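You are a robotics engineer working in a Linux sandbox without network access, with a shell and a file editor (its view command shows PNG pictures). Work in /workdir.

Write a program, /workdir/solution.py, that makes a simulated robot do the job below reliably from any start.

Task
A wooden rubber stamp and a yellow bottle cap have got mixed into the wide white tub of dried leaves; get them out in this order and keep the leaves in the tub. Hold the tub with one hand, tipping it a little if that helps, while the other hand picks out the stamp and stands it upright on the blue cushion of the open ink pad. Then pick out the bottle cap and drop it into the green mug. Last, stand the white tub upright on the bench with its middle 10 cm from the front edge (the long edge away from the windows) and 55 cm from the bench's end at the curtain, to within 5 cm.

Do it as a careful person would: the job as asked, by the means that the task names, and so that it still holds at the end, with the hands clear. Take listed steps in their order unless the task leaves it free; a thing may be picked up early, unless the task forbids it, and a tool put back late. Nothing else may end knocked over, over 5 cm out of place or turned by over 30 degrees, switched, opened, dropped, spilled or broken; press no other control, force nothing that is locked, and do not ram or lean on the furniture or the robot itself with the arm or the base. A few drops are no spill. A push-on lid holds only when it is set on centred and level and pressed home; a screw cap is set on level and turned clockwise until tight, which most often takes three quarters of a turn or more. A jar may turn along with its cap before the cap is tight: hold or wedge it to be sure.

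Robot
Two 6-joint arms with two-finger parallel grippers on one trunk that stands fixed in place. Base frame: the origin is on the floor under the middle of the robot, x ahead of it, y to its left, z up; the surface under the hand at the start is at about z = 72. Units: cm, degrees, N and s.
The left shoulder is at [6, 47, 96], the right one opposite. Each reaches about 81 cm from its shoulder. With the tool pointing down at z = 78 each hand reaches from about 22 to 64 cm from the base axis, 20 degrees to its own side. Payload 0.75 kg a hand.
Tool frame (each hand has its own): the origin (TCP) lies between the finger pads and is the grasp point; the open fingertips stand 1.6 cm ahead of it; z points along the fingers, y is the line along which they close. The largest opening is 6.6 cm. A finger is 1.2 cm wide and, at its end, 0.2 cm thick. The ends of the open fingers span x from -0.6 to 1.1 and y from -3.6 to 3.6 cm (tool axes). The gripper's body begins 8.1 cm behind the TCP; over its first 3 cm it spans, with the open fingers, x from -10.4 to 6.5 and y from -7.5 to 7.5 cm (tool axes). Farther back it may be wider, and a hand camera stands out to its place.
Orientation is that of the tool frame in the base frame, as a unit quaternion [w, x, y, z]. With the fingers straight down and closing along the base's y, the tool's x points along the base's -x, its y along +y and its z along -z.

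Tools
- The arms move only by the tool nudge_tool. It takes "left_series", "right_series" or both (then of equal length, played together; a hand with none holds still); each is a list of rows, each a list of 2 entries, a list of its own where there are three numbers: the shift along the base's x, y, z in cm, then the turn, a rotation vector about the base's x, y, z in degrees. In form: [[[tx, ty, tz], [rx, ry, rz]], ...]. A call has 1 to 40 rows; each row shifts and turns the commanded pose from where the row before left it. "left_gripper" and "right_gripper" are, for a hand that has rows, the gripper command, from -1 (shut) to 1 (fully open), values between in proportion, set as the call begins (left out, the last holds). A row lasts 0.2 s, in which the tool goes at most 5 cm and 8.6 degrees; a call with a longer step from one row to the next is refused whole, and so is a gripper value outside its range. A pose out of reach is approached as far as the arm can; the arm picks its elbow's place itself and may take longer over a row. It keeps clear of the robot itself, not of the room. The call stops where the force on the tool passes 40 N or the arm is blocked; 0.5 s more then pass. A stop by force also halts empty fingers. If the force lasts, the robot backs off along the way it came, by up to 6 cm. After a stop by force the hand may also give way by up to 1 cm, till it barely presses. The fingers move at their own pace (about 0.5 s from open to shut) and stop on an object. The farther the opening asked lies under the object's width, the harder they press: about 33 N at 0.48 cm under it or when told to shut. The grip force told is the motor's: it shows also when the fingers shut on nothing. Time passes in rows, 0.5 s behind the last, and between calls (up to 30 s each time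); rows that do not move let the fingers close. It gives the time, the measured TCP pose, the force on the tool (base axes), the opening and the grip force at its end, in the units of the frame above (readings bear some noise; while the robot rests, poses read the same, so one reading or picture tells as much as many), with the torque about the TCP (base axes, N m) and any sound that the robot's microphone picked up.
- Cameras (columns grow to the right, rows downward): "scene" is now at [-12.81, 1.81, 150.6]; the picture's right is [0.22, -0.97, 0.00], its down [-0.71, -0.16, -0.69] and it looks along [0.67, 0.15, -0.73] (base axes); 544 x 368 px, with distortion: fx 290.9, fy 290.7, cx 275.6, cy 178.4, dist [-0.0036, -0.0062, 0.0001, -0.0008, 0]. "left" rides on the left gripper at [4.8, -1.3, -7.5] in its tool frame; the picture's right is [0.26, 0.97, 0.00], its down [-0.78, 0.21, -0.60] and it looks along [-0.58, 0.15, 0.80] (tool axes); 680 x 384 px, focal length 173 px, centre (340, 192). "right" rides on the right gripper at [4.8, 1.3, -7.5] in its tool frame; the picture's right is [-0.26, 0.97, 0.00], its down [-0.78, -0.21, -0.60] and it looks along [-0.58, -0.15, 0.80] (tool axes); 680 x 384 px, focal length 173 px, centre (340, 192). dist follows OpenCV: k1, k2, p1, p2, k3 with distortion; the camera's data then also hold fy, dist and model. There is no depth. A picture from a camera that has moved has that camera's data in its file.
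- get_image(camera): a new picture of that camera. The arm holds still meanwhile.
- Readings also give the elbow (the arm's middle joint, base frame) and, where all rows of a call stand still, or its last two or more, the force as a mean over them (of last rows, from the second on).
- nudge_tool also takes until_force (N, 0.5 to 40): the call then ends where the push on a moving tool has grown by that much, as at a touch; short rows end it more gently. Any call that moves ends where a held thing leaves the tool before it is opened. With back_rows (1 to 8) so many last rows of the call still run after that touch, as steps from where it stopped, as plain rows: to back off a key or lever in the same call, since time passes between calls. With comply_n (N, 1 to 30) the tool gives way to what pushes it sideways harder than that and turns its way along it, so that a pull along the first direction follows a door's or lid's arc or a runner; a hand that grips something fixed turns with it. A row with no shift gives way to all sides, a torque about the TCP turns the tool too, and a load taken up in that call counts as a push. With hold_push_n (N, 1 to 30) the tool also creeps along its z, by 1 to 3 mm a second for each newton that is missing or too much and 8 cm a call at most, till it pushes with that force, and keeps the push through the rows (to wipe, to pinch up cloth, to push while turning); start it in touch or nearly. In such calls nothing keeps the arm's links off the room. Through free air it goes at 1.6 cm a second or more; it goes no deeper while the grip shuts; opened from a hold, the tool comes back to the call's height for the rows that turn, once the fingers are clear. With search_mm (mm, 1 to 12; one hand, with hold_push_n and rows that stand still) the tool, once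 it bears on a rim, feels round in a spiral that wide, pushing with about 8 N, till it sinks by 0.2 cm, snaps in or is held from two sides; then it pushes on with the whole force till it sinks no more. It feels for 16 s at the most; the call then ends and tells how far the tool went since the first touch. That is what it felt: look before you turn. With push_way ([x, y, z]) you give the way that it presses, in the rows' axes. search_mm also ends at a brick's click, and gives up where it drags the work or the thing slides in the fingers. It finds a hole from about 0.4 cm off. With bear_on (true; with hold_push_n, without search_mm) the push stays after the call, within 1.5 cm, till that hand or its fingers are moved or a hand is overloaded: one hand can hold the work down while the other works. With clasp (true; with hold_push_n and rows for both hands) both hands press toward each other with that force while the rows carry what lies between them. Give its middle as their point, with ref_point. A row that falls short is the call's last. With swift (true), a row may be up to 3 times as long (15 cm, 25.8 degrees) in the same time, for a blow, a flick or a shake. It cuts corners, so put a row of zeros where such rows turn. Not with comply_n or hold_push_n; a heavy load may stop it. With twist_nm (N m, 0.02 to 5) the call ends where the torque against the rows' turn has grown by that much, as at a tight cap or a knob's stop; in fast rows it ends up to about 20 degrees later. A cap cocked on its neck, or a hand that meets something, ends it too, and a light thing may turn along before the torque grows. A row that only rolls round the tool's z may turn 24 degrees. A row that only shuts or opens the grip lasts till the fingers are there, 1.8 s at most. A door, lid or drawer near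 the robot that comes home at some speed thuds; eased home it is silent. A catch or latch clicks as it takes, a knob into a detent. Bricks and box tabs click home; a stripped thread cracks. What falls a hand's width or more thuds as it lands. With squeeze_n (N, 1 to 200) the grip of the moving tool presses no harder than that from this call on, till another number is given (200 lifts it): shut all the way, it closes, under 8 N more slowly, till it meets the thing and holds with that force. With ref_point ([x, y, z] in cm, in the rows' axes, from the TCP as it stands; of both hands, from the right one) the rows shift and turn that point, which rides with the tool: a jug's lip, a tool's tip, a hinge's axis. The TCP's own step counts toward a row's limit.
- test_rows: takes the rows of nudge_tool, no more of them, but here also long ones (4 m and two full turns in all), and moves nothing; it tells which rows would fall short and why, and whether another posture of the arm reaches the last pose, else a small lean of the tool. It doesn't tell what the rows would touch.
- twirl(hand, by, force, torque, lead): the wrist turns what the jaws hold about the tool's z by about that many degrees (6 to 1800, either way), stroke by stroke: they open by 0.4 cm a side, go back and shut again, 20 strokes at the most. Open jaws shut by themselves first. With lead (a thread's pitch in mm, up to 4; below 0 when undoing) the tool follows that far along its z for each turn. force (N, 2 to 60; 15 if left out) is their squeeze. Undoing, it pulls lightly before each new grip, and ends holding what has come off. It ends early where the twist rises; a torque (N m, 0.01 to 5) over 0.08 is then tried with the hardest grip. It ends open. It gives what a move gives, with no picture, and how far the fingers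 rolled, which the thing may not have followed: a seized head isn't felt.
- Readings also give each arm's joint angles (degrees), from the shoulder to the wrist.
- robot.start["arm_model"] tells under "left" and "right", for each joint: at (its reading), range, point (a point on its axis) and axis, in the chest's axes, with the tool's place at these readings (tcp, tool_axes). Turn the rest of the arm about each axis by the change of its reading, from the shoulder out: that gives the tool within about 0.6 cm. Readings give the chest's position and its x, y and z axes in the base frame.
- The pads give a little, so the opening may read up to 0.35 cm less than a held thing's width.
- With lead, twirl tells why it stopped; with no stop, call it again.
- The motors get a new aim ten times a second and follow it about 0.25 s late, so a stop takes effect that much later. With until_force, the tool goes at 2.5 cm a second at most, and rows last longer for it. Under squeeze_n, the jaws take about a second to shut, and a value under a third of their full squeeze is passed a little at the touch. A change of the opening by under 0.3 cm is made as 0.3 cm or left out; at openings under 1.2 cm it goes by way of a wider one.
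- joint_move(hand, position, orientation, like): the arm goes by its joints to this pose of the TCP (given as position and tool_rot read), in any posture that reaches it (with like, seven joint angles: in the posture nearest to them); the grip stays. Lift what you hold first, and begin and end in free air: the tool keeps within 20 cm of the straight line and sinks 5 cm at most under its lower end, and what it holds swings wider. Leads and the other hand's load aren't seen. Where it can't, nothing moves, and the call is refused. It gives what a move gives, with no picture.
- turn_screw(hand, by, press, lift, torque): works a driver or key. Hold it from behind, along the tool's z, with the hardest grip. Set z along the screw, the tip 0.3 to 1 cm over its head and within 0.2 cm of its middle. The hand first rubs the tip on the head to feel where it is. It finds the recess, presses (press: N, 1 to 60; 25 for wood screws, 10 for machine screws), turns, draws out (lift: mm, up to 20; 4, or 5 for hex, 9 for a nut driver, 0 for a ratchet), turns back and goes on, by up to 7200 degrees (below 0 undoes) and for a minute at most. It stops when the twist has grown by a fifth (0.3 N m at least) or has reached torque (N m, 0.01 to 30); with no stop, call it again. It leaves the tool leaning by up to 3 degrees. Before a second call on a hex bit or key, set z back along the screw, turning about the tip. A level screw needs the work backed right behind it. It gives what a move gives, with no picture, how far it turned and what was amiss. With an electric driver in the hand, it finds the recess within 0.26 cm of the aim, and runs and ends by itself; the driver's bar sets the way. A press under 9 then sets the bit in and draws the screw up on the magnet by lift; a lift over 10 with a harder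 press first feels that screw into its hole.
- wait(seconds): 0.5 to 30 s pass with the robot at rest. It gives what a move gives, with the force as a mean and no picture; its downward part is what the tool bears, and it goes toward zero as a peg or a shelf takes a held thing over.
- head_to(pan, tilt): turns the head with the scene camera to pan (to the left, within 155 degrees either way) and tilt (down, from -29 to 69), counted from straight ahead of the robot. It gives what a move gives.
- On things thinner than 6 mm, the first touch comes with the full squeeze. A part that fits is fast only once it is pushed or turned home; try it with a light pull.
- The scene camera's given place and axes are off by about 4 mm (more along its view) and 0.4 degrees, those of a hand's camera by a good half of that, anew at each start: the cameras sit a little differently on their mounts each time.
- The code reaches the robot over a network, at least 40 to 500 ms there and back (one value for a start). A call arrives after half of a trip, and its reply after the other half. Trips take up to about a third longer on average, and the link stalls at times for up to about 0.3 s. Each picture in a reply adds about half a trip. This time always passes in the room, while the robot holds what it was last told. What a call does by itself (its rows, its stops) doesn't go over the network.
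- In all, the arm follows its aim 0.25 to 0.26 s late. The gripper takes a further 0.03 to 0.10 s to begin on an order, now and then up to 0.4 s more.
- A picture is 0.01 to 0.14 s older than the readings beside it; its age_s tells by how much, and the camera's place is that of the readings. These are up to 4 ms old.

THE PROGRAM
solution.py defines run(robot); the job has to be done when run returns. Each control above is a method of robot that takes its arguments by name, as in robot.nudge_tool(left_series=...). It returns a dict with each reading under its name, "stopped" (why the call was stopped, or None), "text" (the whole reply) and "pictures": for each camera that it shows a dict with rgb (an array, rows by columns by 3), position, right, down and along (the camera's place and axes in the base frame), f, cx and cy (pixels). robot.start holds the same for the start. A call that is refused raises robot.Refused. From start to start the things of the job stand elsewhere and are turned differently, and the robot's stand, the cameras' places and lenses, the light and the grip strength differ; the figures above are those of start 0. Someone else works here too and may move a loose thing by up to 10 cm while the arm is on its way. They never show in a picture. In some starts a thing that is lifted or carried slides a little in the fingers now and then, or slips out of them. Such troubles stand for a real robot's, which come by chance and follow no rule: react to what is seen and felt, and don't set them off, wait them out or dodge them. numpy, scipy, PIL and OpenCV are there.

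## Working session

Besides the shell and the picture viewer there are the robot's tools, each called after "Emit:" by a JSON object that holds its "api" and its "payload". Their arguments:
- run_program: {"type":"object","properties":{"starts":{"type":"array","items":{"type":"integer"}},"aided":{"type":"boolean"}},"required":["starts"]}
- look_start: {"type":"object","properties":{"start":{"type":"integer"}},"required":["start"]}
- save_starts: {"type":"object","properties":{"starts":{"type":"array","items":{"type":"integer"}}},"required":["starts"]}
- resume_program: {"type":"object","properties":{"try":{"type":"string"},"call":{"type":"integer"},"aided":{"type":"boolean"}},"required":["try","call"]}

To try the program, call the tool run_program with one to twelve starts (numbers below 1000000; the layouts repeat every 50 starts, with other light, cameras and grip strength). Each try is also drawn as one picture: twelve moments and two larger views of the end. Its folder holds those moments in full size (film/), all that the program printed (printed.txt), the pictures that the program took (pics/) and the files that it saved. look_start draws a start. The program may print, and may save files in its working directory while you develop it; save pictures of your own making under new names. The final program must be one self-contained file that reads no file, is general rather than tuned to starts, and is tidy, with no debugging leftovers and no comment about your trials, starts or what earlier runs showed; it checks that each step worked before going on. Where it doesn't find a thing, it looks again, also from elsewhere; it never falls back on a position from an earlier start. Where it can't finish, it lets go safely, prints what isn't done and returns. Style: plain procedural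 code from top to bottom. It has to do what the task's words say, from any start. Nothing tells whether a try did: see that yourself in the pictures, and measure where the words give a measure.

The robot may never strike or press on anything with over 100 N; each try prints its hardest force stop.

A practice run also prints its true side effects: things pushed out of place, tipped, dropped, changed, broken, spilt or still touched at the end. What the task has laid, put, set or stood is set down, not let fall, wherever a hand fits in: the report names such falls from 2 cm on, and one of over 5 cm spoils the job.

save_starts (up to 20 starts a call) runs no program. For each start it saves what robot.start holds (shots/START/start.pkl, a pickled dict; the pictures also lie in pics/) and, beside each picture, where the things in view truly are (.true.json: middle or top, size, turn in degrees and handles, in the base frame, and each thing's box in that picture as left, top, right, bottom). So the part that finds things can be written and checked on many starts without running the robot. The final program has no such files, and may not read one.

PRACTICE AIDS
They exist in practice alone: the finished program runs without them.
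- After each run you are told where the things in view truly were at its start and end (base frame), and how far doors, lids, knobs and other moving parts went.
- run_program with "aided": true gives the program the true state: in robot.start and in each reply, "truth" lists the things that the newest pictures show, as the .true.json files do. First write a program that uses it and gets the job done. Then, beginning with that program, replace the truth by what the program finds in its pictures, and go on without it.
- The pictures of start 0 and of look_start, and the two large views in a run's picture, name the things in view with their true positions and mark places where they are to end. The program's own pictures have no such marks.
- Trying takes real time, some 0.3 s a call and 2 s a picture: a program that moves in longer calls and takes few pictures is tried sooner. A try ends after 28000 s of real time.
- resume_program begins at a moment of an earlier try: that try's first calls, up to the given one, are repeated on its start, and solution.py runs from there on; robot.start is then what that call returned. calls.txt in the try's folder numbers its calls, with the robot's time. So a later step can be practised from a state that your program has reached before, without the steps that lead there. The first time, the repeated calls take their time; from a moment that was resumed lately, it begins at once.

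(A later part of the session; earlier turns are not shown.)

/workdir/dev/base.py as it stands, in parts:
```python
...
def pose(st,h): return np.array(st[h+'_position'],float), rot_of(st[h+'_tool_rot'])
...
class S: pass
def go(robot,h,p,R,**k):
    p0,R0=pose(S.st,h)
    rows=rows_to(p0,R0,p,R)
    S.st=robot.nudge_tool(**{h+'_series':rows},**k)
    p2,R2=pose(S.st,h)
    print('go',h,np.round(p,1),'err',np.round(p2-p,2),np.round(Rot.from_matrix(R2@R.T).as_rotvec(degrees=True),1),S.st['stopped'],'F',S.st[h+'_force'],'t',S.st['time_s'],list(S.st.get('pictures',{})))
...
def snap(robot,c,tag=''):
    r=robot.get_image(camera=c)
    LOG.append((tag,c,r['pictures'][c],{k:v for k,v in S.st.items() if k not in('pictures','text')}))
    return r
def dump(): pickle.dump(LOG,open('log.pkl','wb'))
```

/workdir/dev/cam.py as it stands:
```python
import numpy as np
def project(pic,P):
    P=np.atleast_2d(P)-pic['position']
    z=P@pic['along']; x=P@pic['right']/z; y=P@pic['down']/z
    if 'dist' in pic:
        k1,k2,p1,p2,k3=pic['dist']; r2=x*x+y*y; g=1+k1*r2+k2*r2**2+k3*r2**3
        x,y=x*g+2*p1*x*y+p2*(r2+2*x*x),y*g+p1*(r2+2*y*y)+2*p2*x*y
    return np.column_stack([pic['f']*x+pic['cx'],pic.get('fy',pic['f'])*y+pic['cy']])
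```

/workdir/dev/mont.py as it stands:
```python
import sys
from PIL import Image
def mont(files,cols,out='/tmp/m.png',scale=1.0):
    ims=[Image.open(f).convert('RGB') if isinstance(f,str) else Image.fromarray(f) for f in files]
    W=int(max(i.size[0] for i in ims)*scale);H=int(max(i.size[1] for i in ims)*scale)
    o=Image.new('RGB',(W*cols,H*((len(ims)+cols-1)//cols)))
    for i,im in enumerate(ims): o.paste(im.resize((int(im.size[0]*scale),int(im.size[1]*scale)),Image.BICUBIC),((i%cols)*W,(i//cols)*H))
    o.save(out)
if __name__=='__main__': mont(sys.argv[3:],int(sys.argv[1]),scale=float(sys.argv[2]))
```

Emit:
{"api": "run_program", "payload": {"starts": [1], "aided": true}}

```text
start 1: the program ran to its end; ended at 56 s after 49 calls; force stops 0; side effects: none; picture: runs/005_start1/film.png
truly, at the start (base frame, cm): leaf tub middle [44.6, -3.9, 74.8], turned -90.0 degrees; rubber stamp middle [45.6, -3.7, 76.3], turned -89.0 degrees; pad top [39.5, 16.0, 73.4], turned -143.0 degrees; lid middle [42.3, -4.0, 73.0], turned -90.0 degrees; mug middle [43.7, -34.4, 76.7], turned -76.0 degrees; packing bench top [58.5, -16.0, 72.0], turned -90.0 degrees; ink pad middle [41.7, 13.1, 72.8], turned -143.0 degrees; crimping iron jaw middle [60.1, 0.7, 73.5], turned to 16.0 degrees (shut 16.0, open 0.0)
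truly, at the end (base frame, cm): leaf tub middle [44.6, -3.9, 74.8], turned -90.0 degrees; rubber stamp middle [45.6, -3.7, 76.3], turned -89.0 degrees; pad top [39.5, 16.0, 73.4], turned -143.0 degrees; lid middle [42.3, -4.0, 73.0], turned -90.0 degrees; mug middle [47.0, -26.2, 76.7], turned -67.0 degrees; packing bench top [58.5, -16.0, 72.0], turned -90.0 degrees; ink pad middle [41.7, 13.1, 72.8], turned -143.0 degrees; leaf sack middle [72.7, -30.7, 90.8], turned -90.0 degrees; crimping iron cord middle [65.3, -44.0, 72.9]
truly, parts that move: crimping iron jaw turns from 16 (shut) to 0 (open) degrees: 16 at the start, 16 to 16 on the way, 16 at the end; scale lid turns from 0 (shut) to 180 (open) degrees: 180 at the start, 180 to 180 on the way, 180 at the end; crimping iron switch slides from 0 (shut) to 7 (open) mm: 7 at the start, 7 to 7 on the way, 7 at the end; scale power key slides from 0 (shut) to 2 (open) mm: -0 at the start, -0 to -0 on the way, -0 at the end; scale tare key slides from 0 (shut) to 2 (open) mm: -0 at the start, -0 to -0 on the way, -0 at the end
] err [-0.2  -0.46  0.16] [-0.3  1.2 -0.7] None F [-13.1, 15.2, 1.6] t 10.2 []
go left [42.4 -1.2 83.7] err [ 0.06 -0.18 -0.14] [ 0.1  0.3 -0.4] None F [5.0, -6.1, 2.9] t 11.1 []
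go left [42.4 -1.2 83.7] err [ 0.07  0.28 -0.  ] [2.2 0.8 0.1] None F [-7.2, 10.6, 1.3] t 15.8 []
go left [42.4 -1.2 83.7] err [ 0.05 -0.05 -0.32] [0.2 0.4 0.4] None F [4.4, -6.5, 1.4] t 16.7 []
go left [40.7  0.8 82.7] err [-0.19  0.08 -1.46] [0.9 2.9 0.2] None F [10.5, -11.6, -10.5] t 20.1 []
go left [40.7  0.8 82.7] err [ 0.16  0.15 -0.09] [ 0.5 -0.7 -1.4] None F [11.1, -12.8, -9.8] t 20.9 []
go left [35.6  6.8 86.8] err [ 1.51 -1.81 -0.07] [7.1 4.5 0.6] None F [7.3, -9.0, -8.4] t 22.7 []
go left [35.6  6.8 86.8] err [ 0.79 -1.16  1.12] [3.2 0.9 0.8] None F [5.8, -5.3, -0.4] t 23.8 []
go left [34.4 22.1 87.3] err [ 0.5  -9.41 -0.18] [-20.7 -19.8   0.4] None F [4.7, -10.0, -12.9] t 25.7 []
go left [34.4 22.1 87.3] err [ 0.44 -8.59 -0.1 ] [-18.9 -18.1   0.9] None F [5.5, -11.4, -10.9] t 26.5 []
go left [38.2 16.5 81.3] err [-2.48 -1.51  4.28] [-15.9 -25.6 -18.2] None F [-5.6, 4.3, 1.4] t 28.6 []
go left [38.2 16.5 81.3] err [-0.01 -0.27  0.67] [-0.3 -1.  -0. ] None F [-11.6, 9.6, 2.0] t 30.6 []
go left [33 42 98] err [ 0.37 -0.23 -0.86] [0.3 1.7 0.5] None F [2.3, -2.0, -9.8] t 33.7 []
go left [33 42 98] err [ 0.14 -0.01  0.2 ] [-0.   0.3  0.2] None F [5.4, -2.8, -6.4] t 34.6 []
go right [40.1 -9.3 89.7] err [-0.12 -0.79  0.04] [-0.1 -0.1 -0.1] None F [-9.4, -10.6, 0.9] t 37.1 []
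go right [40.1 -9.3 89.7] err [0.12 0.22 0.05] [ 0.2 -0.5  0.2] None F [-9.3, -12.3, 0.1] t 37.9 []
go right [41.2 -8.  82.1] err [-0.26  0.1   3.6 ] [-5.9  4.7  0.6] None F [3.0, 1.2, 5.2] t 39.3 []
go right [41.2 -8.  82.1] err [-0.21  0.09  3.35] [-5.3  4.5  0.4] None F [2.3, -1.3, 3.0] t 40.3 []
go right [42.4 -6.6 83.7] err [-0.31 -0.3  -0.56] [-0.8 -0.1  0.1] None F [-11.3, -10.6, 2.3] t 43.1 []
go right [42.4 -6.6 83.7] err [ 0.03  0.06 -0.15] [-0.3  0.2 -0.5] None F [-11.2, -10.9, 2.7] t 43.9 []
go right [ 40.6 -38.1  94.7] err [ 0.25  0.27 -0.25] [0.8 2.3 0.1] None F [5.3, 0.8, -5.4] t 47.1 []
go right [ 40.6 -38.1  94.7] err [ 0.09 -0.13  0.17] [ 0.2  0.  -0. ] None F [13.8, 0.5, 0.4] t 48.0 []
go right [ 41.6 -35.6  88.1] err [-0.03  0.19  0.98] [-0.8 -1.5  0.1] None F [3.0, -0.9, 6.4] t 49.4 []
go right [ 41.6 -35.6  88.1] err [-0.15  0.17 -0.04] [ 0.1 -0.3  0. ] None F [1.6, 2.5, 6.7] t 50.2 []
go right [ 35 -35 100] err [ 0.07 -0.31 -1.29] [-0.7  1.7  0.1] None F [0.3, -1.2, -8.9] t 52.2 []
```

```bash
cd /workdir; cat > dev/showlog.py <<'E'
import sys,pickle; sys.path.insert(0,'/workdir/dev')
from mont import mont
L=pickle.load(open(sys.argv[1]+'/log.pkl','rb'))
idx=eval(sys.argv[2])
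for i in idx:
    tag,c,pic,st=L[i]; print(i,tag,c,st.get(c+'_joint angles'))
mont([L[i][2]['rgb'] for i in idx],int(sys.argv[3]) if len(sys.argv)>3 else 2)
E
python3 dev/showlog.py runs/005_start1 "[1,2,3,4,5,6]"
```

```text
1 tub left [53.5, 28.8, 0.0, 86.3, -2.0, 35.7, 4.3]
2 tub left [53.6, 40.4, 0.0, 77.8, -4.1, 31.7, 6.7]
3 tub left [53.5, 40.8, 0.0, 76.9, -2.7, 32.6, -55.0]
4 tub left [53.6, 40.8, 0.0, 77.2, -3.3, 32.5, 66.2]
5 tub left [53.7, 34.5, 0.0, 102.2, -160.1, 7.1, 161.0]
6 tub left [56.6, 31.0, 0.0, 127.3, -171.5, 60.4, 175.4]
```

View /tmp/m.png

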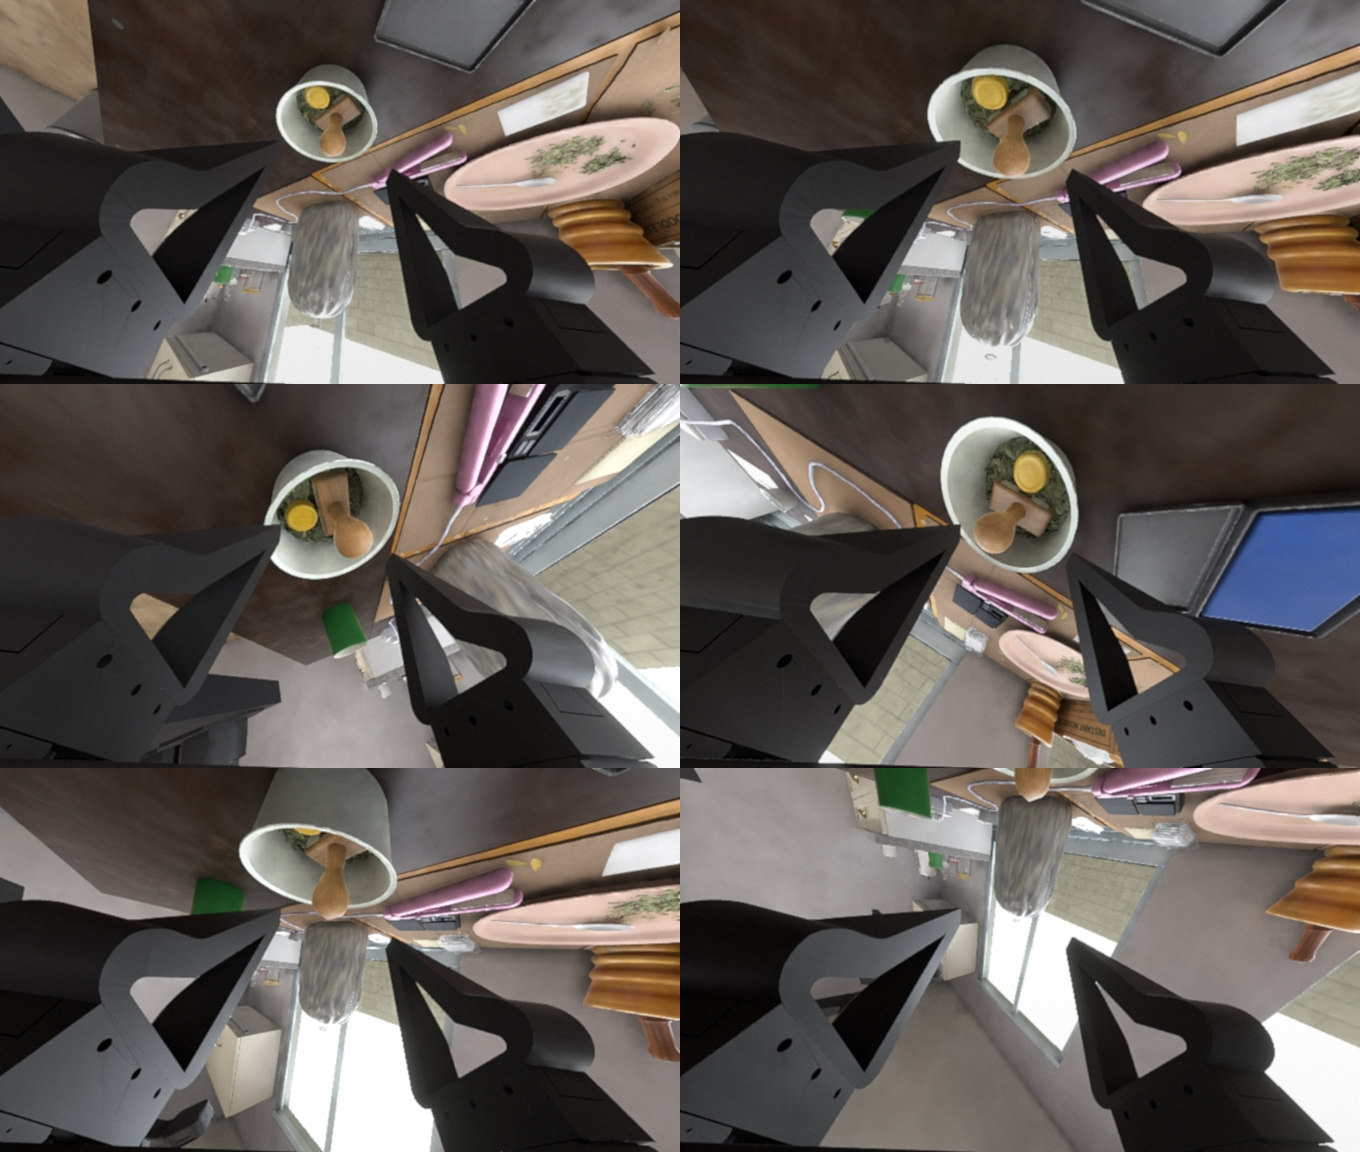

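```bash
cd /workdir; python3 dev/showlog.py runs/005_start1 "[8,9,12,13,14,15]"
```

```text
8 pad left [45.9, 24.8, 0.0, 104.9, -7.6, 40.6, 31.3]
9 corner left [10.4, -13.3, 0.0, 119.6, 0.1, 74.1, 10.5]
12 tub right [47.8, 30.7, 0.0, 95.8, 2.0, 23.8, 56.5]
13 mug right [6.7, -4.9, 0.0, 120.1, 17.6, 51.3, -52.7]
14 mug right [15.4, 2.7, 0.0, 126.4, 9.5, 31.7, -21.9]
15  scene None
```

View /tmp/m.png

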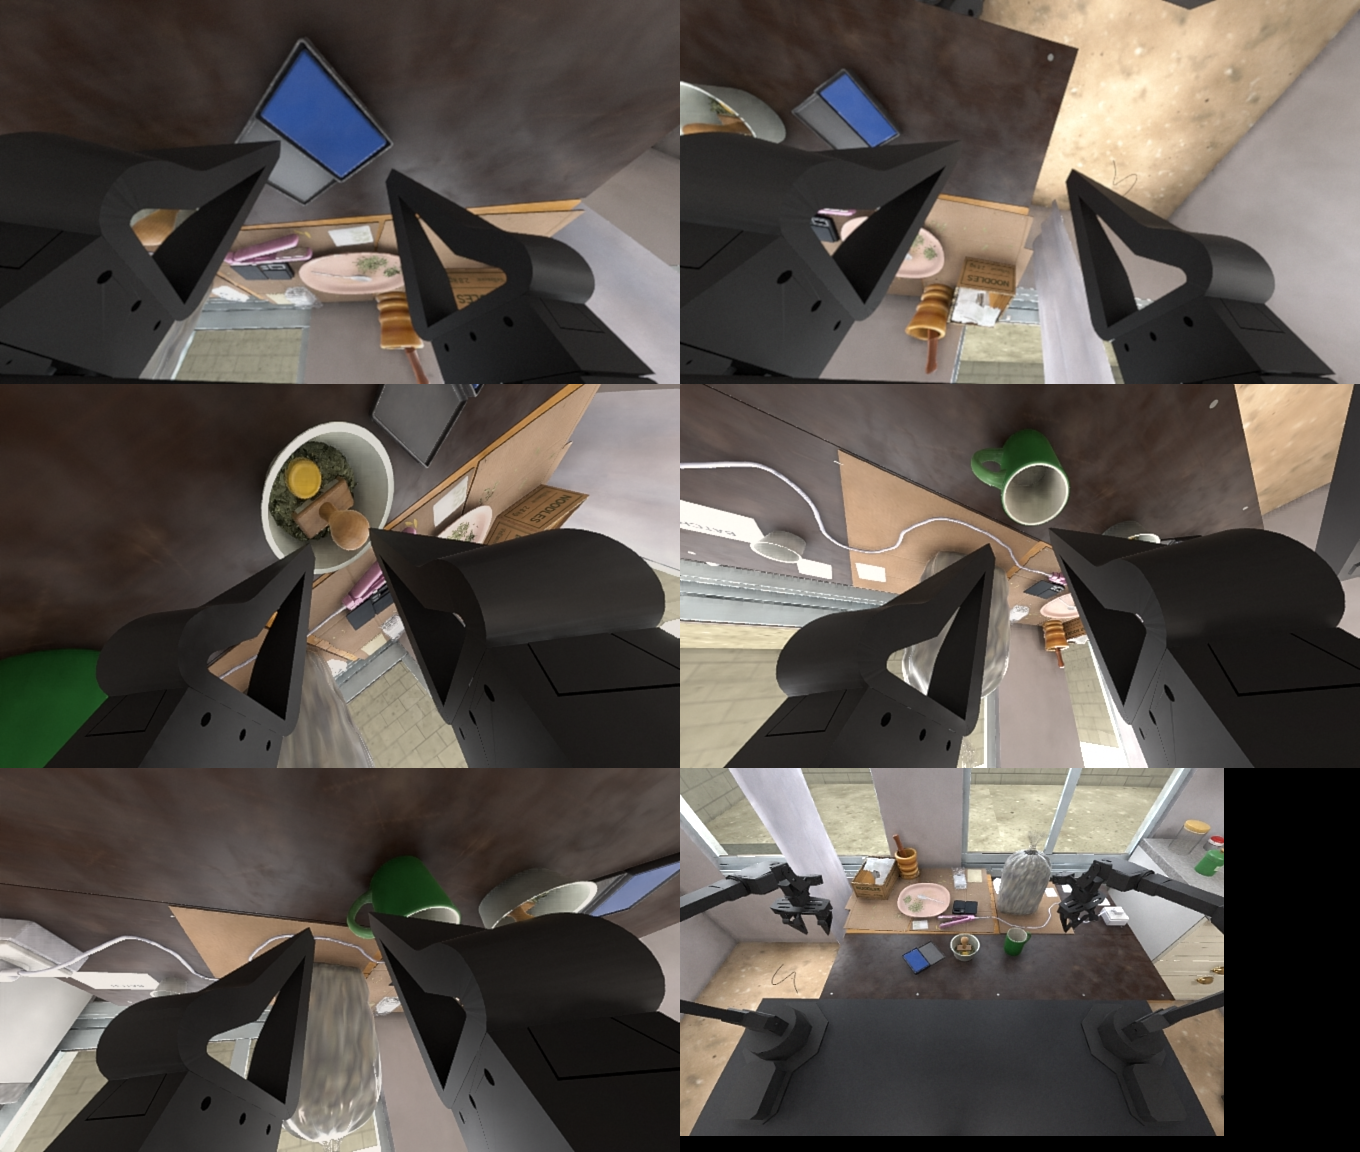

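```bash
cd /workdir; cat > dev/rim0.py <<'E'
import numpy as np, cv2
from scipy.optimize import least_squares
from scipy.spatial.transform import Rotation as Rot
from cam import project
def sample(img,uv):
    uv=uv.astype(np.float32)
    sh=uv.shape[:-1]; uv=uv.reshape(-1,2); n=len(uv); m=(n+999)//1000*1000
    u=np.zeros((m,2),np.float32); u[:n]=uv; u=u.reshape(-1,1000,2)
    return cv2.remap(img,u[...,0],u[...,1],cv2.INTER_LINEAR,borderValue=0).reshape((m,)+img.shape[2:])[:n].reshape(sh+img.shape[2:])
def proj(pic,P):
    return project(pic,P.reshape(-1,3)).reshape(P.shape[:-1]+(2,))
A=np.linspace(0,2*np.pi,90,endpoint=False); RING=np.column_stack([np.cos(A),np.sin(A),0*A])
def fit_rim(pic,c0,r=5.9,span=5,tilt_sigma=5.):
    g=pic['rgb'].min(2).astype(np.float32)
    th=cv2.GaussianBlur(cv2.morphologyEx(g,cv2.MORPH_TOPHAT,np.ones((13,13))),(0,0),1.5)
    v=c0-pic['position']; d=np.linalg.norm(v); v/=d
    a=np.cross(v,[1,0,0.1]); a/=np.linalg.norm(a); b=np.cross(v,a)
    s=np.arange(-span,span+.01,0.25)
    G=np.array([c0+i*a+j*b+k*v for i in s for j in s for k in (-1.5,-.75,0,.75,1.5)])
    sc=np.sqrt(sample(th,proj(pic,G[:,None]+RING[::2]*(r-.2)))).mean(1)
    c=G[sc.argmax()]
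    x=np.r_[c,0,0]
    def ring(x,rr): return x[:3]+Rot.from_rotvec([x[3],x[4],0],degrees=True).apply(RING*rr)
    for w in (7,4,2.5,2):
        u=proj(pic,ring(x,r)); t=np.roll(u,-1,0)-np.roll(u,1,0); n=np.column_stack([t[:,1],-t[:,0]]); n/=np.linalg.norm(n,axis=1)[:,None]
        n*=np.sign(((u-u.mean(0))*n).sum())
        k=np.arange(-w,w+.01,.25)
        P=u[:,None]+k[None,:,None]*n[:,None]
        lo=sample(g,P-n[:,None]*.8); hi=sample(g,P+n[:,None]*.8)
        gr=lo-hi
        i=gr.argmax(1); j=np.arange(len(u)); ok=(gr[j,i]>10)&(i>0)&(i<len(k)-1)&(lo[j,i]>90)
        e=P[j,i]
        f=lambda x: np.r_[((proj(pic,ring(x,r))-e)*n).sum(1)[ok]/0.4,x[3:]/tilt_sigma]
        res=least_squares(f,x,loss='cauchy'); x=res.x
    rr=res.fun[:-2]*.4
    return x,e[ok],(np.abs(rr)<0.8).mean()*ok.mean(),np.median(np.abs(rr))
E
cat > /tmp/a.py <<'E'
import sys; sys.path.insert(0,'/workdir/dev')
from base import *; from cam import *; from mont import mont; from rim0 import *
np.set_printoptions(precision=2,suppress=True)
L=pickle.load(open('runs/005_start1/log.pkl','rb'))
tub=np.array([44.6,-3.9,77.6]); out=[]
for i in (1,2,3,4,5,10,11,12):
    tag,c,pic,st=L[i]
    x,e,q,m=fit_rim(pic,tub.copy())
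    p,R=pose(st,c)
    Q=Rot.from_rotvec([x[3],x[4],0],degrees=True).as_matrix()
    ptrue=tub+Q.T@(p-x[:3])
    print(i,c,'tilt corr',-x[3:],'tcp corr',ptrue-p,'cam corr',tub+Q.T@(pic['position']-x[:3])-pic['position'],q,round(m,2),st[c+'_joint angles'])
    W=lambda P:(P-tub)@Q.T+x[:3]
    u=proj(pic,W(tub+RING*5.9)); c0=u.mean(0); K=3
    im=cv2.resize(pic['rgb'],None,fx=K,fy=K,interpolation=cv2.INTER_CUBIC)
    def dr(P,col,step=2):
        for v in (proj(pic,W(P))[::step]+.5)*K-.5: cv2.circle(im,(int(round(v[0])),int(round(v[1]))),1,col,-1)
    dr(tub+RING*5.9,(255,0,0)); dr(tub+RING*5.5,(255,0,0)); dr(tub+RING*4.7-[0,0,5.6],(0,255,255),3)
    dr(np.array([42.3,-4,73.7])+RING*1.6,(0,0,255),4)
    k=np.array([45.6,-3.7,78.6]); v=k-pic['position']; v/=np.linalg.norm(v); a=np.cross(v,[1,0,0]); a/=np.linalg.norm(a)
    dr(k+1.6*(RING[:,:1]*a+RING[:,1:2]*np.cross(v,a)),(0,255,0),4)
    dr(np.array([45.6,-3.7,74.5])+np.array([[1.3,3.1,0],[-1.3,3.1,0],[-1.3,-3.1,0],[1.3,-3.1,0]]),(255,0,255),1)
    im=np.pad(im,((300,300),(300,300),(0,0)))
    cx,cy=(c0*K+300).astype(int); out.append(im[cy-250:cy+250,cx-260:cx+260])
mont([out[i] for i in (1,2,3,4,6,7)],3)
E
python3 /tmp/a.py
```

```text
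1 left tilt corr [3.77 0.01] tcp corr [ 0.11  0.67 -0.45] cam corr [ 0.11  0.38 -0.11] 0.9888888888888889 0.22 [53.5, 28.8, 0.0, 86.3, -2.0, 35.7, 4.3]
2 left tilt corr [ 3.97 -0.17] tcp corr [ 0.28  0.89 -0.42] cam corr [ 0.27  0.59 -0.08] 0.9222222222222223 0.2 [53.6, 40.4, 0.0, 77.8, -4.1, 31.7, 6.7]
3 left tilt corr [3.45 0.35] tcp corr [ 0.53  0.68 -0.31] cam corr [0.56 0.38 0.15] 0.9 0.05 [53.5, 40.8, 0.0, 76.9, -2.7, 32.6, -55.0]
4 left tilt corr [3.93 0.41] tcp corr [ 0.03  0.79 -0.42] cam corr [ 0.08  0.39 -0.34] 0.9777777777777777 0.24 [53.6, 40.8, 0.0, 77.2, -3.3, 32.5, 66.2]
5 left tilt corr [ 0.81 -4.05] tcp corr [1.46 0.07 0.59] cam corr [1.39 0.06 0.22] 0.8777777777777778 0.21 [53.7, 34.5, 0.0, 102.2, -160.1, 7.1, 161.0]
10 right tilt corr [ 2.07 -0.03] tcp corr [ 0.54 -0.04  0.2 ] cam corr [ 0.54 -0.19  0.  ] 1.0 0.06 [47.5, 18.8, 0.0, 102.4, 2.6, 28.4, -4.7]
11 right tilt corr [1.1  0.19] tcp corr [ 0.71 -0.15  0.43] cam corr [ 0.71 -0.19  0.34] 0.9444444444444444 0.17 [47.4, 23.6, 0.0, 111.1, 40.2, 3.1, -42.3]
12 right tilt corr [ 1.5  -0.31] tcp corr [ 0.46 -0.22  0.2 ] cam corr [ 0.42 -0.37  0.15] 0.8222222222222223 0.21 [47.8, 30.7, 0.0, 95.8, 2.0, 23.8, 56.5]
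```

View /tmp/m.png

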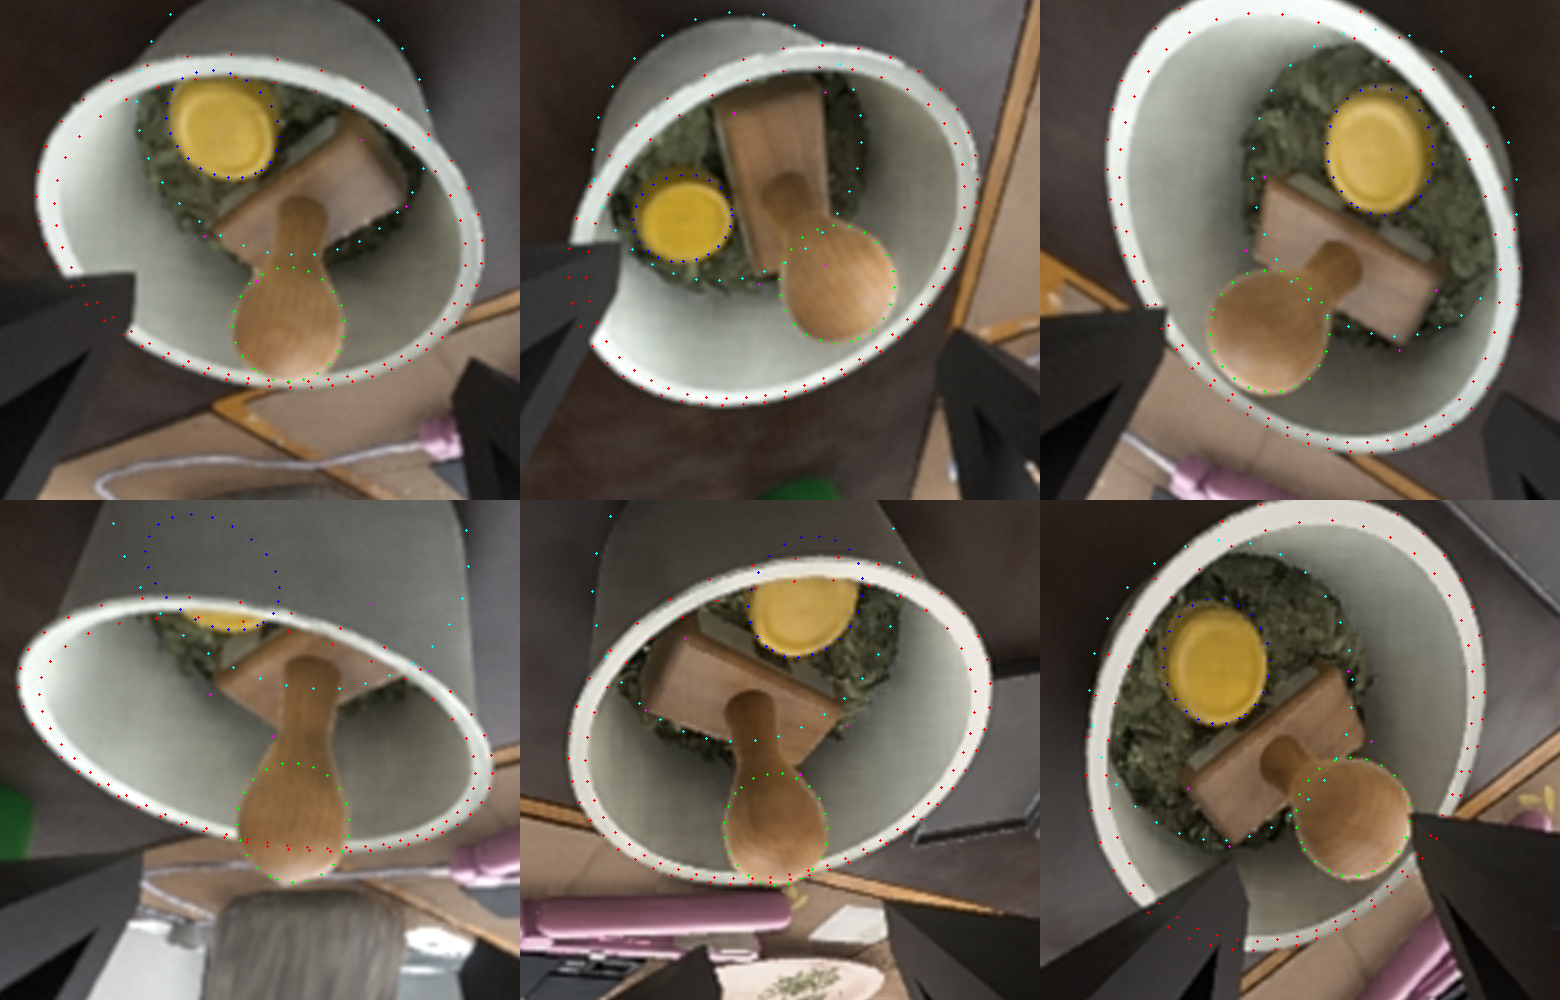

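```bash
cd /workdir; cat > dev/geom0.py <<'E'
import numpy as np
from scipy.spatial.transform import Rotation as Rot
UP=np.array([0,0,1.])
SHOULDER={'left':np.array([6,47,96.]),'right':np.array([6,-47,96.])}
L1,L2,L3=30.59,30.0,19.97
def turn(axis,deg):
    a=np.radians(np.asarray(deg,float)); c,s=np.cos(a),np.sin(a)
    M=np.zeros(a.shape+(3,3)); i,j,k={'x':(1,2,0),'y':(2,0,1),'z':(0,1,2)}[axis]
    M[...,i,i]=M[...,j,j]=c; M[...,j,i]=s; M[...,i,j]=-s; M[...,k,k]=1
    return M
def heading(deg):
    a=np.radians(np.asarray(deg,float)); return np.stack([np.cos(a),np.sin(a),0*a],-1)
def ik(h,p,R):
    w=p-L3*R[...,2]-SHOULDER[h]; D=np.linalg.norm(w,axis=-1)
    az=np.degrees(np.arctan2(w[...,1],w[...,0])); line=np.degrees(np.arccos(w[...,2]/D))
    d=np.minimum(D,L1+L2-1e-3)
    a1=line-np.degrees(np.arccos((L1**2+d*d-L2**2)/(2*L1*d))); a2=line+np.degrees(np.arccos((L2**2+d*d-L1**2)/(2*L2*d)))
    M=np.swapaxes(turn('z',az)@turn('y',a2),-1,-2)@R
    q=np.degrees([np.arctan2(M[...,1,2],M[...,0,2]),np.arccos(np.clip(M[...,2,2],-1,1)),np.arctan2(M[...,2,1],-M[...,2,0])])
    return np.stack([az,a1,a2,*q],-1),D
def over(x): return np.maximum(x,0)
def strain(h,p,R):
    q,D=ik(h,p,R)
    return over(D-55)**2/6+over(28-q[...,4])**2/60+over(q[...,4]-110)**2/50+over(abs(q[...,3])-120)**2/300+over(abs(q[...,5])-150)**2/80+over(q[...,1]-72)**2/20
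BOXES=np.array([[[-3.6,-7.5,-11.6],[2.6,7.5,-8.1]],[[2,-2.6,-9.5],[6.5,2.6,-7]],[[-10.4,-2.3,-14.5],[-2,2.3,-8.1]],[[-3.3,-3.3,-23],[3.3,3.3,-11.6]]])
def finger_pts(w):
    s=np.array([0,1,2,3,4,5,6,6.7,8.2,9.7]); hw=np.interp(s,[0,6.7,9.7],[.6,2.8,2.1]); th=np.interp(s,[0,6.7,9.7],[.2,2.5,2.7])
    return np.array([[.25+a*hw[i],b*(w/2+c*th[i]),1.6-s[i]] for i in range(len(s)) for a in(-1,1) for b in(-1,1) for c in(0,1)])
def body_pts():
    out=[]
    for lo,hi in BOXES:
        n=np.ceil((hi-lo)/3.8).astype(int)+1
        G=np.stack(np.meshgrid(*[np.linspace(lo[k],hi[k],n[k]) for k in range(3)]),-1).reshape(-1,3)
        out.append(G[((G==lo)|(G==hi)).sum(1)>=2])
    return np.vstack(out)
BODY=body_pts()
def box_d(P,lo,hi):
    e=np.maximum(lo-P,P-hi); return np.sqrt((over(e)**2).sum(-1))+np.minimum(e.max(-1),0)
def hand_d(P,w):
    s=1.6-P[...,2]
    e=np.stack([(abs(P[...,0]-.25)-np.minimum(.6+.33*s,2.8))*.95,(abs(P[...,1])-w/2-np.minimum(.2+.345*s,2.7))*.95,-s,s-9.7],-1)
    d=np.sqrt((over(e)**2).sum(-1))+np.minimum(e.max(-1),0)
    for lo,hi in BOXES: d=np.minimum(d,box_d(P,lo,hi))
    return d
def place(P,p,R): return P@np.swapaxes(R,-1,-2)+p[...,None,:]
def gap(pa,Ra,wa,pb,Rb,wb):
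    A=(place(np.vstack([finger_pts(wa)[::1],BODY]),pa,Ra)-pb[...,None,:])@Rb
    B=(place(np.vstack([finger_pts(wb)[::1],BODY]),pb,Rb)-pa[...,None,:])@Ra
    return np.minimum(hand_d(A,wb).min(-1),hand_d(B,wa).min(-1))
def tub_d(P,c):
    r=np.hypot(P[...,0]-c[...,None,0],P[...,1]-c[...,None,1]); h=P[...,2]-77.6
    return np.hypot(over(abs(r-5.65-.225*np.minimum(h,0))*.975-.25),over(h))+np.minimum(np.maximum(abs(r-5.65-.225*h)-.25,h),0)
def pinch(c,phi,a,flip,depth=1.9):
    F=turn('z',phi)@turn('y',12.5)
    R=F@turn('x',a)@turn('y',180)@turn('z',90+180*flip)
    tip=c+heading(phi)*5.65-F[...,2]*depth
    return tip-1.6*R[...,2],R
def aim(az,tilt,roll): return turn('z',az)@turn('y',180-np.asarray(tilt))@turn('z',roll)
def cem(cost,lo,hi,n=1500,it=9,seed=0):
    rng=np.random.default_rng(seed); lo,hi=np.array(lo,float),np.array(hi,float)
    X=rng.uniform(lo,hi,(4*n,len(lo))); c=cost(X)
    for k in range(it):
        i=np.argsort(c)[:max(8,int(100*.7**k))]; E,ce=X[i],c[i]
        Y=np.clip(E[rng.integers(len(E),size=n//2)]+rng.normal(size=(n//2,len(lo)))*(hi-lo)*.08*.72**k,lo,hi)
        X=np.vstack([E,Y]); c=np.r_[ce,cost(Y)]
    return X[c.argmin()],c.min()
E
cat > /tmp/a.py <<'E'
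import sys,time,pickle; sys.path.insert(0,'/workdir/dev')
from geom0 import *
np.set_printoptions(precision=1,suppress=True,linewidth=200)
pic=pickle.load(open('runs/005_start1/log.pkl','rb'))[15][2]
for u,v in ((82,230),(497,231),(280,230)):
    d=pic['along']+pic['right']*(u-pic['cx'])/pic['f']+pic['down']*(v-pic['cy'])/pic['f']
    print(pic['position']+d*(83.3-pic['position'][2])/d[2])
def env(p,R,c,w):
    P=place(BODY,p,R)
    return np.minimum(np.minimum(P[...,2]-72,box_d(P,np.array([-30,-70,0]),np.array([17,70,84]))),tub_d(P,c)).min(-1)
for tub in ([49.6,6.1],[49.6,-3.9],[44.6,1.1],[39.6,-3.9],[39.6,6.1]):
    c=np.array(tub+[77.6]); knob=c+[1,.2,1]
    def cost(X,show=False):
        C=np.tile(c,(len(X),1))
        ph,Rh=pinch(C,X[:,0],X[:,1],X[:,2]>0.5); Rp=aim(X[:,3],X[:,4],X[:,5]); pp=np.tile(knob,(len(X),1))
        g=gap(ph,Rh,.5,pp,Rp,5.0); e=np.minimum(env(ph,Rh,C,.5),env(pp,Rp,C,5))
        k=hand_d(((knob-ph)[:,None]@Rh),2.6)[:,0]-1.6
        if show: print(tub,X[0],'gap',g,'env',e,'knob',k,ik('right',ph,Rh),ik('left',pp,Rp))
        return strain('right',ph,Rh)+strain('left',pp,Rp)+over(3-g)**2+over(2.5-e)**2+over(1.2-k)**2*3+(Rp[:,2,1]/.25)**2+(X[:,1]/60)**2+(X[:,4]/60)**2
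    t=time.time(); x,v=cem(cost,[-180,-60,0,-180,0,-180],[180,60,1,180,50,180]); cost(x[None],True); print('   cost',round(v,2),round(time.time()-t,1))
E
python3 /tmp/a.py
```

```text
[18.  61.3 83.3]
[ 17.9 -69.8  83.3]
[18.1 -1.3 83.3]
[49.6, 6.1] [-159.2  -37.4    0.9 -101.    35.4    2.5] gap [2.8] env [4.6] knob [2.9] (array([[ 43.4,  69.1, 118.8,  45.2,  44.2,  79.7]]), array([55.])) (array([[-32.1,  67.2, 115.6, -39.9,  57.2,  91.5]]), array([55.3]))
   cost 0.79 2.5
[49.6, -3.9] [-124.   -26.2    0.9  -77.9   47.2    3.5] gap [2.5] env [3.4] knob [2.5] (array([[ 32.9,  67.1, 116.2,  31.7,  66.9,  50.5]]), array([55.1])) (array([[-41.2,  70.2, 118.2, -53.9,  32.9,  79.4]]), array([55.3]))
   cost 1.09 2.4
[44.6, 1.1] [ -90.7   33.5    0.3 -106.6   35.4   -0. ] gap [2.8] env [4.8] knob [2.4] (array([[ 55.8,  55.1, 132.3, -50.7,  27.8, -78.1]]), array([47.4])) (array([[-38.9,  66.9, 115.9, -40. ,  56.4,  88.2]]), array([55.1]))
   cost 0.69 2.2
[39.6, -3.9] [-141.8  -39.7    0.6 -105.7   32.9    3. ] gap [3.] env [4.] knob [2.8] (array([[ 37.3,  52.9, 138.6,  59.4,  48.2,  40.4]]), array([44.4])) (array([[-47. ,  66.2, 115.6, -36.2,  51.9,  81.4]]), array([55.]))
   cost 0.76 2.2
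[39.6, 6.1] [-161.1  -38.6    0.6 -138.4   31.4    3. ] gap [3.] env [4.3] knob [3.] (array([[ 51.7,  57.2, 132.8,  61.6,  29.5,  67.8]]), array([47.9])) (array([[-38.6,  64.1, 117.2, -32.7,  71.9, 115.7]]), array([54.2]))
   cost 0.7 2.4
```

```bash
cd /workdir; cat > /tmp/a.py <<'E'
import sys,time,pickle; sys.path.insert(0,'/workdir/dev')
from geom0 import *
np.set_printoptions(precision=1,suppress=True,linewidth=220)
def env(p,R,c,w):
    P=place(BODY,p,R)
    return np.minimum(np.minimum(P[...,2]-72,box_d(P,np.array([-30,-70,0]),np.array([18,70,84]))),tub_d(P,c)).min(-1)
for tub in ([49.6,6.1],[49.6,-3.9],[44.6,1.1],[39.6,-3.9],[39.6,6.1]):
  for wt in (1,0.2):
    c=np.array(tub+[77.6]); goal=c+[-11.1,-1.1,0]
    def cost(X,show=False):
        C=c+np.column_stack([X[:,6],X[:,7],0*X[:,0]]); psi=X[:,8]
        cap=C+heading(180+psi)*2.3; cap[:,2]=72.85
        ph,Rh=pinch(C,X[:,0],X[:,1],X[:,2]>0.5); Rp=aim(180+psi+X[:,3],X[:,4],X[:,5]+180*(X[:,9]>.5)); pp=cap-1.6*Rp[...,2]
        T=turn('z',-psi); p0=c+(T@(ph-C)[...,None])[...,0]; R0=T@Rh
        g=gap(ph,Rh,.5,pp,Rp,4.3); e=np.minimum(env(ph,Rh,C,.5),env(pp,Rp,C,5))
        k=tub_d(place(finger_pts(4.3),pp,Rp),C).min(-1)
        if show: print(tub,X[0],'gap',g,'env',e,'wall',k,'\n    ',*ik('left',p0,R0),*ik('left',ph,Rh),*ik('right',pp,Rp))
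        return (strain('left',ph,Rh)+strain('left',p0,R0)+strain('right',pp,Rp)+over(3-g)**2+over(2.5-e)**2+over(.8-k)**2*15+(Rp[:,2,1]/.1)**2+(X[:,1]/60)**2
          +wt*((psi/60)**2+(X[:,6]**2+X[:,7]**2)/100)+over(7.5-np.linalg.norm(C-goal,axis=1))**2)
    t=time.time(); x,v=cem(cost,[-180,-60,0,-60,0,-60,-12,-12,-180,0],[180,60,1,60,40,60,1,12,180,1],n=3000,it=12); cost(x[None],True); print('   cost',round(v,2),round(time.time()-t,1))
E
python3 /tmp/a.py
```

```text
[49.6, 6.1] [ 91.  -51.7   0.4  -2.1  22.2   3.8  -6.4 -10.8 -47.7   0.8] gap [0.9] env [2.4] wall [0.4] 
     [[ -61.4   73.9  121.5   52.9   78.8 -137. ]] [55.4] [[ -65.4   62.6  135.2   80.1   42.5 -135.1]] [48.8] [[ 42.7  70.4 116.6  24.7  64.6  85.3]] [55.7]
   cost 10.01 5.9
[49.6, 6.1] [  26.   -51.6    0.5   -1.4   22.2    2.8   -3.1  -11.6 -112.4    0.7] gap [0.8] env [2.4] wall [0.4] 
     [[ -61.4   73.6  121.8   53.1   78.3 -137.1]] [55.3] [[-39.9  69.4 126.8 -78.4  26.9  83.4]] [53.1] [[ 43.5  64.  123.5  14.1  36.7 150.3]] [52.6]
   cost 8.73 5.6
[49.6, -3.9] [180.   58.    1.    1.8  22.2  -3.4  -4.8  -5.6 -42.4   0.8] gap [0.9] env [2.3] wall [0.4] 
     [[ -59.    67.2  134.3  124.6   19.9 -121.8]] [50.5] [[ -50.9   66.5  135.1 -108.9   28.1  143.4]] [50.1] [[ 38.   68.7 118.4  23.6  68.   65. ]] [55.]
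   cost 10.08 5.7
[49.6, -3.9] [178.6  58.1   0.9   2.1  22.3  -4.   -3.7  -6.4 -44.4   0.6] gap [0.9] env [2.2] wall [0.4] 
     [[ -59.2   67.4  134.1  123.    20.4 -120.7]] [50.6] [[ -49.9   68.8  132.3 -101.6   29.1  136.9]] [51.5] [[ 36.5  69.4 117.8  23.5  68.5  64.9]] [55.3]
   cost 9.25 5.6
[44.6, 1.1] [177.5  53.1   1.    1.7  22.2  -3.5  -2.5  -6.3 -44.4   0.9] gap [0.9] env [2.4] wall [0.4] 
     [[ -61.2   57.6  143.1  128.9   23.3 -129.3]] [44.5] [[ -50.3   59.   141.1 -110.    28.   148.8]] [45.7] [[ 43.1  69.8 117.3  24.3  66.5  71.7]] [55.5]
   cost 9.32 5.8
[44.6, 1.1] [173.8  52.5   1.    1.7  22.2  -3.3  -3.8  -6.1 -47.9   0.9] gap [0.9] env [2.4] wall [0.4] 
     [[ -61.2   57.5  142.8  127.4   22.6 -127.7]] [44.6] [[ -50.    58.1  141.9 -106.2   30.1  148.2]] [45.1] [[ 44.2  67.4 119.8  25.2  62.4  74.8]] [54.4]
   cost 8.49 5.8
[39.6, -3.9] [172.2  54.3   1.    0.6  22.   -1.9  -1.6  -6.9 -44.4   0.9] gap [1.] env [2.4] wall [0.5] 
     [[ -68.    59.3  141.8  126.2   23.9 -127.4]] [45.5] [[ -56.1   62.5  137.4 -105.3   27.6  142.7]] [48.1] [[ 41.7  57.4 130.9  27.4  54.3  66.3]] [48.6]
   cost 8.01 5.7
[39.6, -3.9] [166.2  54.    0.9   0.4  22.   -1.5  -5.4  -8.2 -49.8   0.8] gap [1.] env [2.4] wall [0.5] 
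     [[ -67.8   59.1  141.8  126.9   23.4 -127.6]] [45.5] [[ -58.5   62.   137.8 -101.9   29.7  141.9]] [47.8] [[ 43.6  51.6 137.6  31.5  45.8  68.6]] [44.3]
   cost 7.28 5.8
[39.6, 6.1] [ 92.  -53.2   0.1  -0.   22.    0.2   0.3  -7.6 -53.9   0.7] gap [1.] env [2.5] wall [0.5] 
     [[ -71.2   71.6  125.2   45.8   88.4 -149.2]] [54.1] [[ -68.3   58.1  142.5   86.4   45.3 -147. ]] [44.9] [[ 47.6  69.7 117.3  24.9  60.5  89.6]] [55.4]
   cost 7.62 5.9
[39.6, 6.1] [ 86.6 -53.6   0.4   0.   21.8  -0.3   0.9  -8.2 -59.6   0.9] gap [1.] env [2.5] wall [0.5] 
     [[ -71.2   72.1  124.9   45.9   89.2 -149.2]] [54.3] [[ -66.3   57.8  143.3   93.5   41.3 -148.4]] [44.5] [[ 46.9  68.2 118.9  25.   57.3  93.3]] [54.8]
   cost 6.53 5.7
```

```bash
cd /workdir; cat > /tmp/a.py <<'E'
import sys,time,pickle; sys.path.insert(0,'/workdir/dev')
from geom0 import *
np.set_printoptions(precision=1,suppress=True,linewidth=220)
c=np.array([0,0,77.6]); cap=np.array([2.3,0,72.85])
phi=np.arange(0,181,15.)
print('phi       ',phi)
for pf in (0,1):
  Rp=aim(0,22,180*pf); pp=cap-1.6*Rp[:,2]
  print('picker cam dir',Rp[:,0])
  for a in (-70,-55,-40,-25,0,25,40,55,70):
    for low in ('cam','d405'):
        ph,Rh=pinch(c,phi,a+0*phi,0*phi)
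        if (Rh[0,2,0]<0)!=(low=='cam'): ph,Rh=pinch(c,phi,a+0*phi,0*phi+1)
        g=gap(ph,Rh,.5,np.tile(pp,(len(phi),1)),np.tile(Rp,(len(phi),1,1)),4.3)
        if g.max()>0: print(f'{a:4d} {low:5s}',g,'table %.1f'%(place(BODY,ph,Rh)[...,2].min()-72), 'lean y %.1f'%-Rh[0,1,2])
E
python3 /tmp/a.py
```

```text
phi        [  0.  15.  30.  45.  60.  75.  90. 105. 120. 135. 150. 165. 180.]
picker cam dir [-0.9  0.  -0.4]
 -70 cam   [ 0.4 -0.  -0.4  0.2 -0.3 -0.1 -0.6 -1.1 -1.1 -1.4 -1.4 -0.8 -0.4] table 0.1 lean y 0.9
 -70 d405  [ 0.7  0.2 -0.1 -0.1 -0.8 -0.7 -0.6 -1.1 -1.6 -1.4 -1.4 -1.3 -0.6] table -3.1 lean y 0.9
  70 cam   [ 0.4  0.3  0.5  0.3  0.2  0.3  0.2  0.4  0.2 -0.2 -0.5 -0.3 -0.4] table 0.1 lean y -0.9
  70 d405  [ 0.7  0.6  0.4  0.2  0.2  0.2  0.1  0.3  0.1 -0.4 -0.7 -0.4 -0.6] table -3.1 lean y -0.9
picker cam dir [0.9 0.  0.4]
 -70 cam   [ 0.4 -0.  -0.4 -0.4 -0.8 -1.2 -1.7 -1.4 -1.8 -1.8 -1.4 -0.7 -0.8] table 0.1 lean y 0.9
 -70 d405  [ 0.7  0.2 -0.8 -0.1 -0.8 -1.3 -1.5 -1.7 -2.  -2.2 -1.9 -0.6 -1.2] table -3.1 lean y 0.9
  40 cam   [-0.6 -0.3  0.  -0.  -0.3 -0.3 -0.6 -0.3 -1.3 -1.7 -1.8 -1.8 -2.4] table 5.5 lean y -0.6
  55 cam   [-0.2  0.3  0.8  0.5  0.1 -0.1 -0.3 -0.1 -0.  -0.5 -1.  -1.9 -1.6] table 2.8 lean y -0.8
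  55 d405  [-0.6  0.3  0.7  0.5  0.  -0.2 -0.4 -0.1 -0.2 -0.7 -1.4 -1.9 -1.5] table 0.4 lean y -0.8
  70 cam   [ 0.4  0.7  1.2  0.5  0.2  0.1  0.1  0.4  0.3 -0.1 -0.3 -0.  -0.8] table 0.1 lean y -0.9
  70 d405  [ 0.7  0.7  1.2  0.5  0.1  0.1  0.1  0.2  0.1 -0.2 -0.4 -0.5 -1.2] table -3.1 lean y -0.9
```

```bash
cd /workdir; cat dev/base.py dev/geom0.py > solution.py; cat >> solution.py <<'E'
np.set_printoptions(precision=2,suppress=True,linewidth=200)
def run(robot):
    S.st=robot.start
    def g2(h,p,R,**k):
        go(robot,h,np.array(p,float),R,**k); go(robot,h,np.array(p,float),R)
    def probe(h,target,tag,n=20):
        p,R=pose(S.st,h); o='left' if h=='right' else 'right'; po,Ro=pose(S.st,o)
        d=(np.array(target)-p)/n
        r=robot.test_rows(**{h+'_series':[[d.tolist(),[0,0,0]]]*n})
        print('PROBE',tag,r['text']); print('   gaps',np.array([gap(p+d*(k+1),R,S.st[h+'_width'],po,Ro,S.st[o+'_width']) for k in range(n)]))
    g2('left',[33,12,100],aim(-90,30,0),left_gripper=-1); g2('right',[33,-12,100],aim(90,30,0),right_gripper=-1)
    g2('left',[33,2,100],aim(-90,30,0)); g2('right',[33,-6,100],aim(90,30,0))
    probe('right',[33,2,100],'tips and brackets')
    g2('right',[30,-20,100],aim(0,0,0)); g2('left',[30,6,100],aim(0,0,0)); g2('right',[30,-15,100],aim(0,0,0))
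    probe('right',[30,-7,100],'rail ends')
    g2('right',[30,-20,100],aim(0,0,0))
    # left holds an imagined tub, right comes in for the cap
    c=np.array([38,-3,95.])
    ph,Rh=pinch(c,91.,-51.7,0); g2('left',ph,Rh)
    Rp=aim(130,22,180); cap=c+heading(132)*2.3-[0,0,4.75]; pp=cap-1.6*Rp[:,2]
    g2('right',pp-12*Rp[:,2],Rp,right_gripper=0.3); g2('right',pp-8*Rp[:,2],Rp)
    probe('right',pp+2*Rp[:,2],'cap')
    g2('right',pp,Rp); print(S.st['text'][:200]); print(gap(*pose(S.st,'left'),0,*pose(S.st,'right'),4.3))
    snap(robot,'scene'); snap(robot,'left'); snap(robot,'right'); dump()
E
```

```text
(no output)
```

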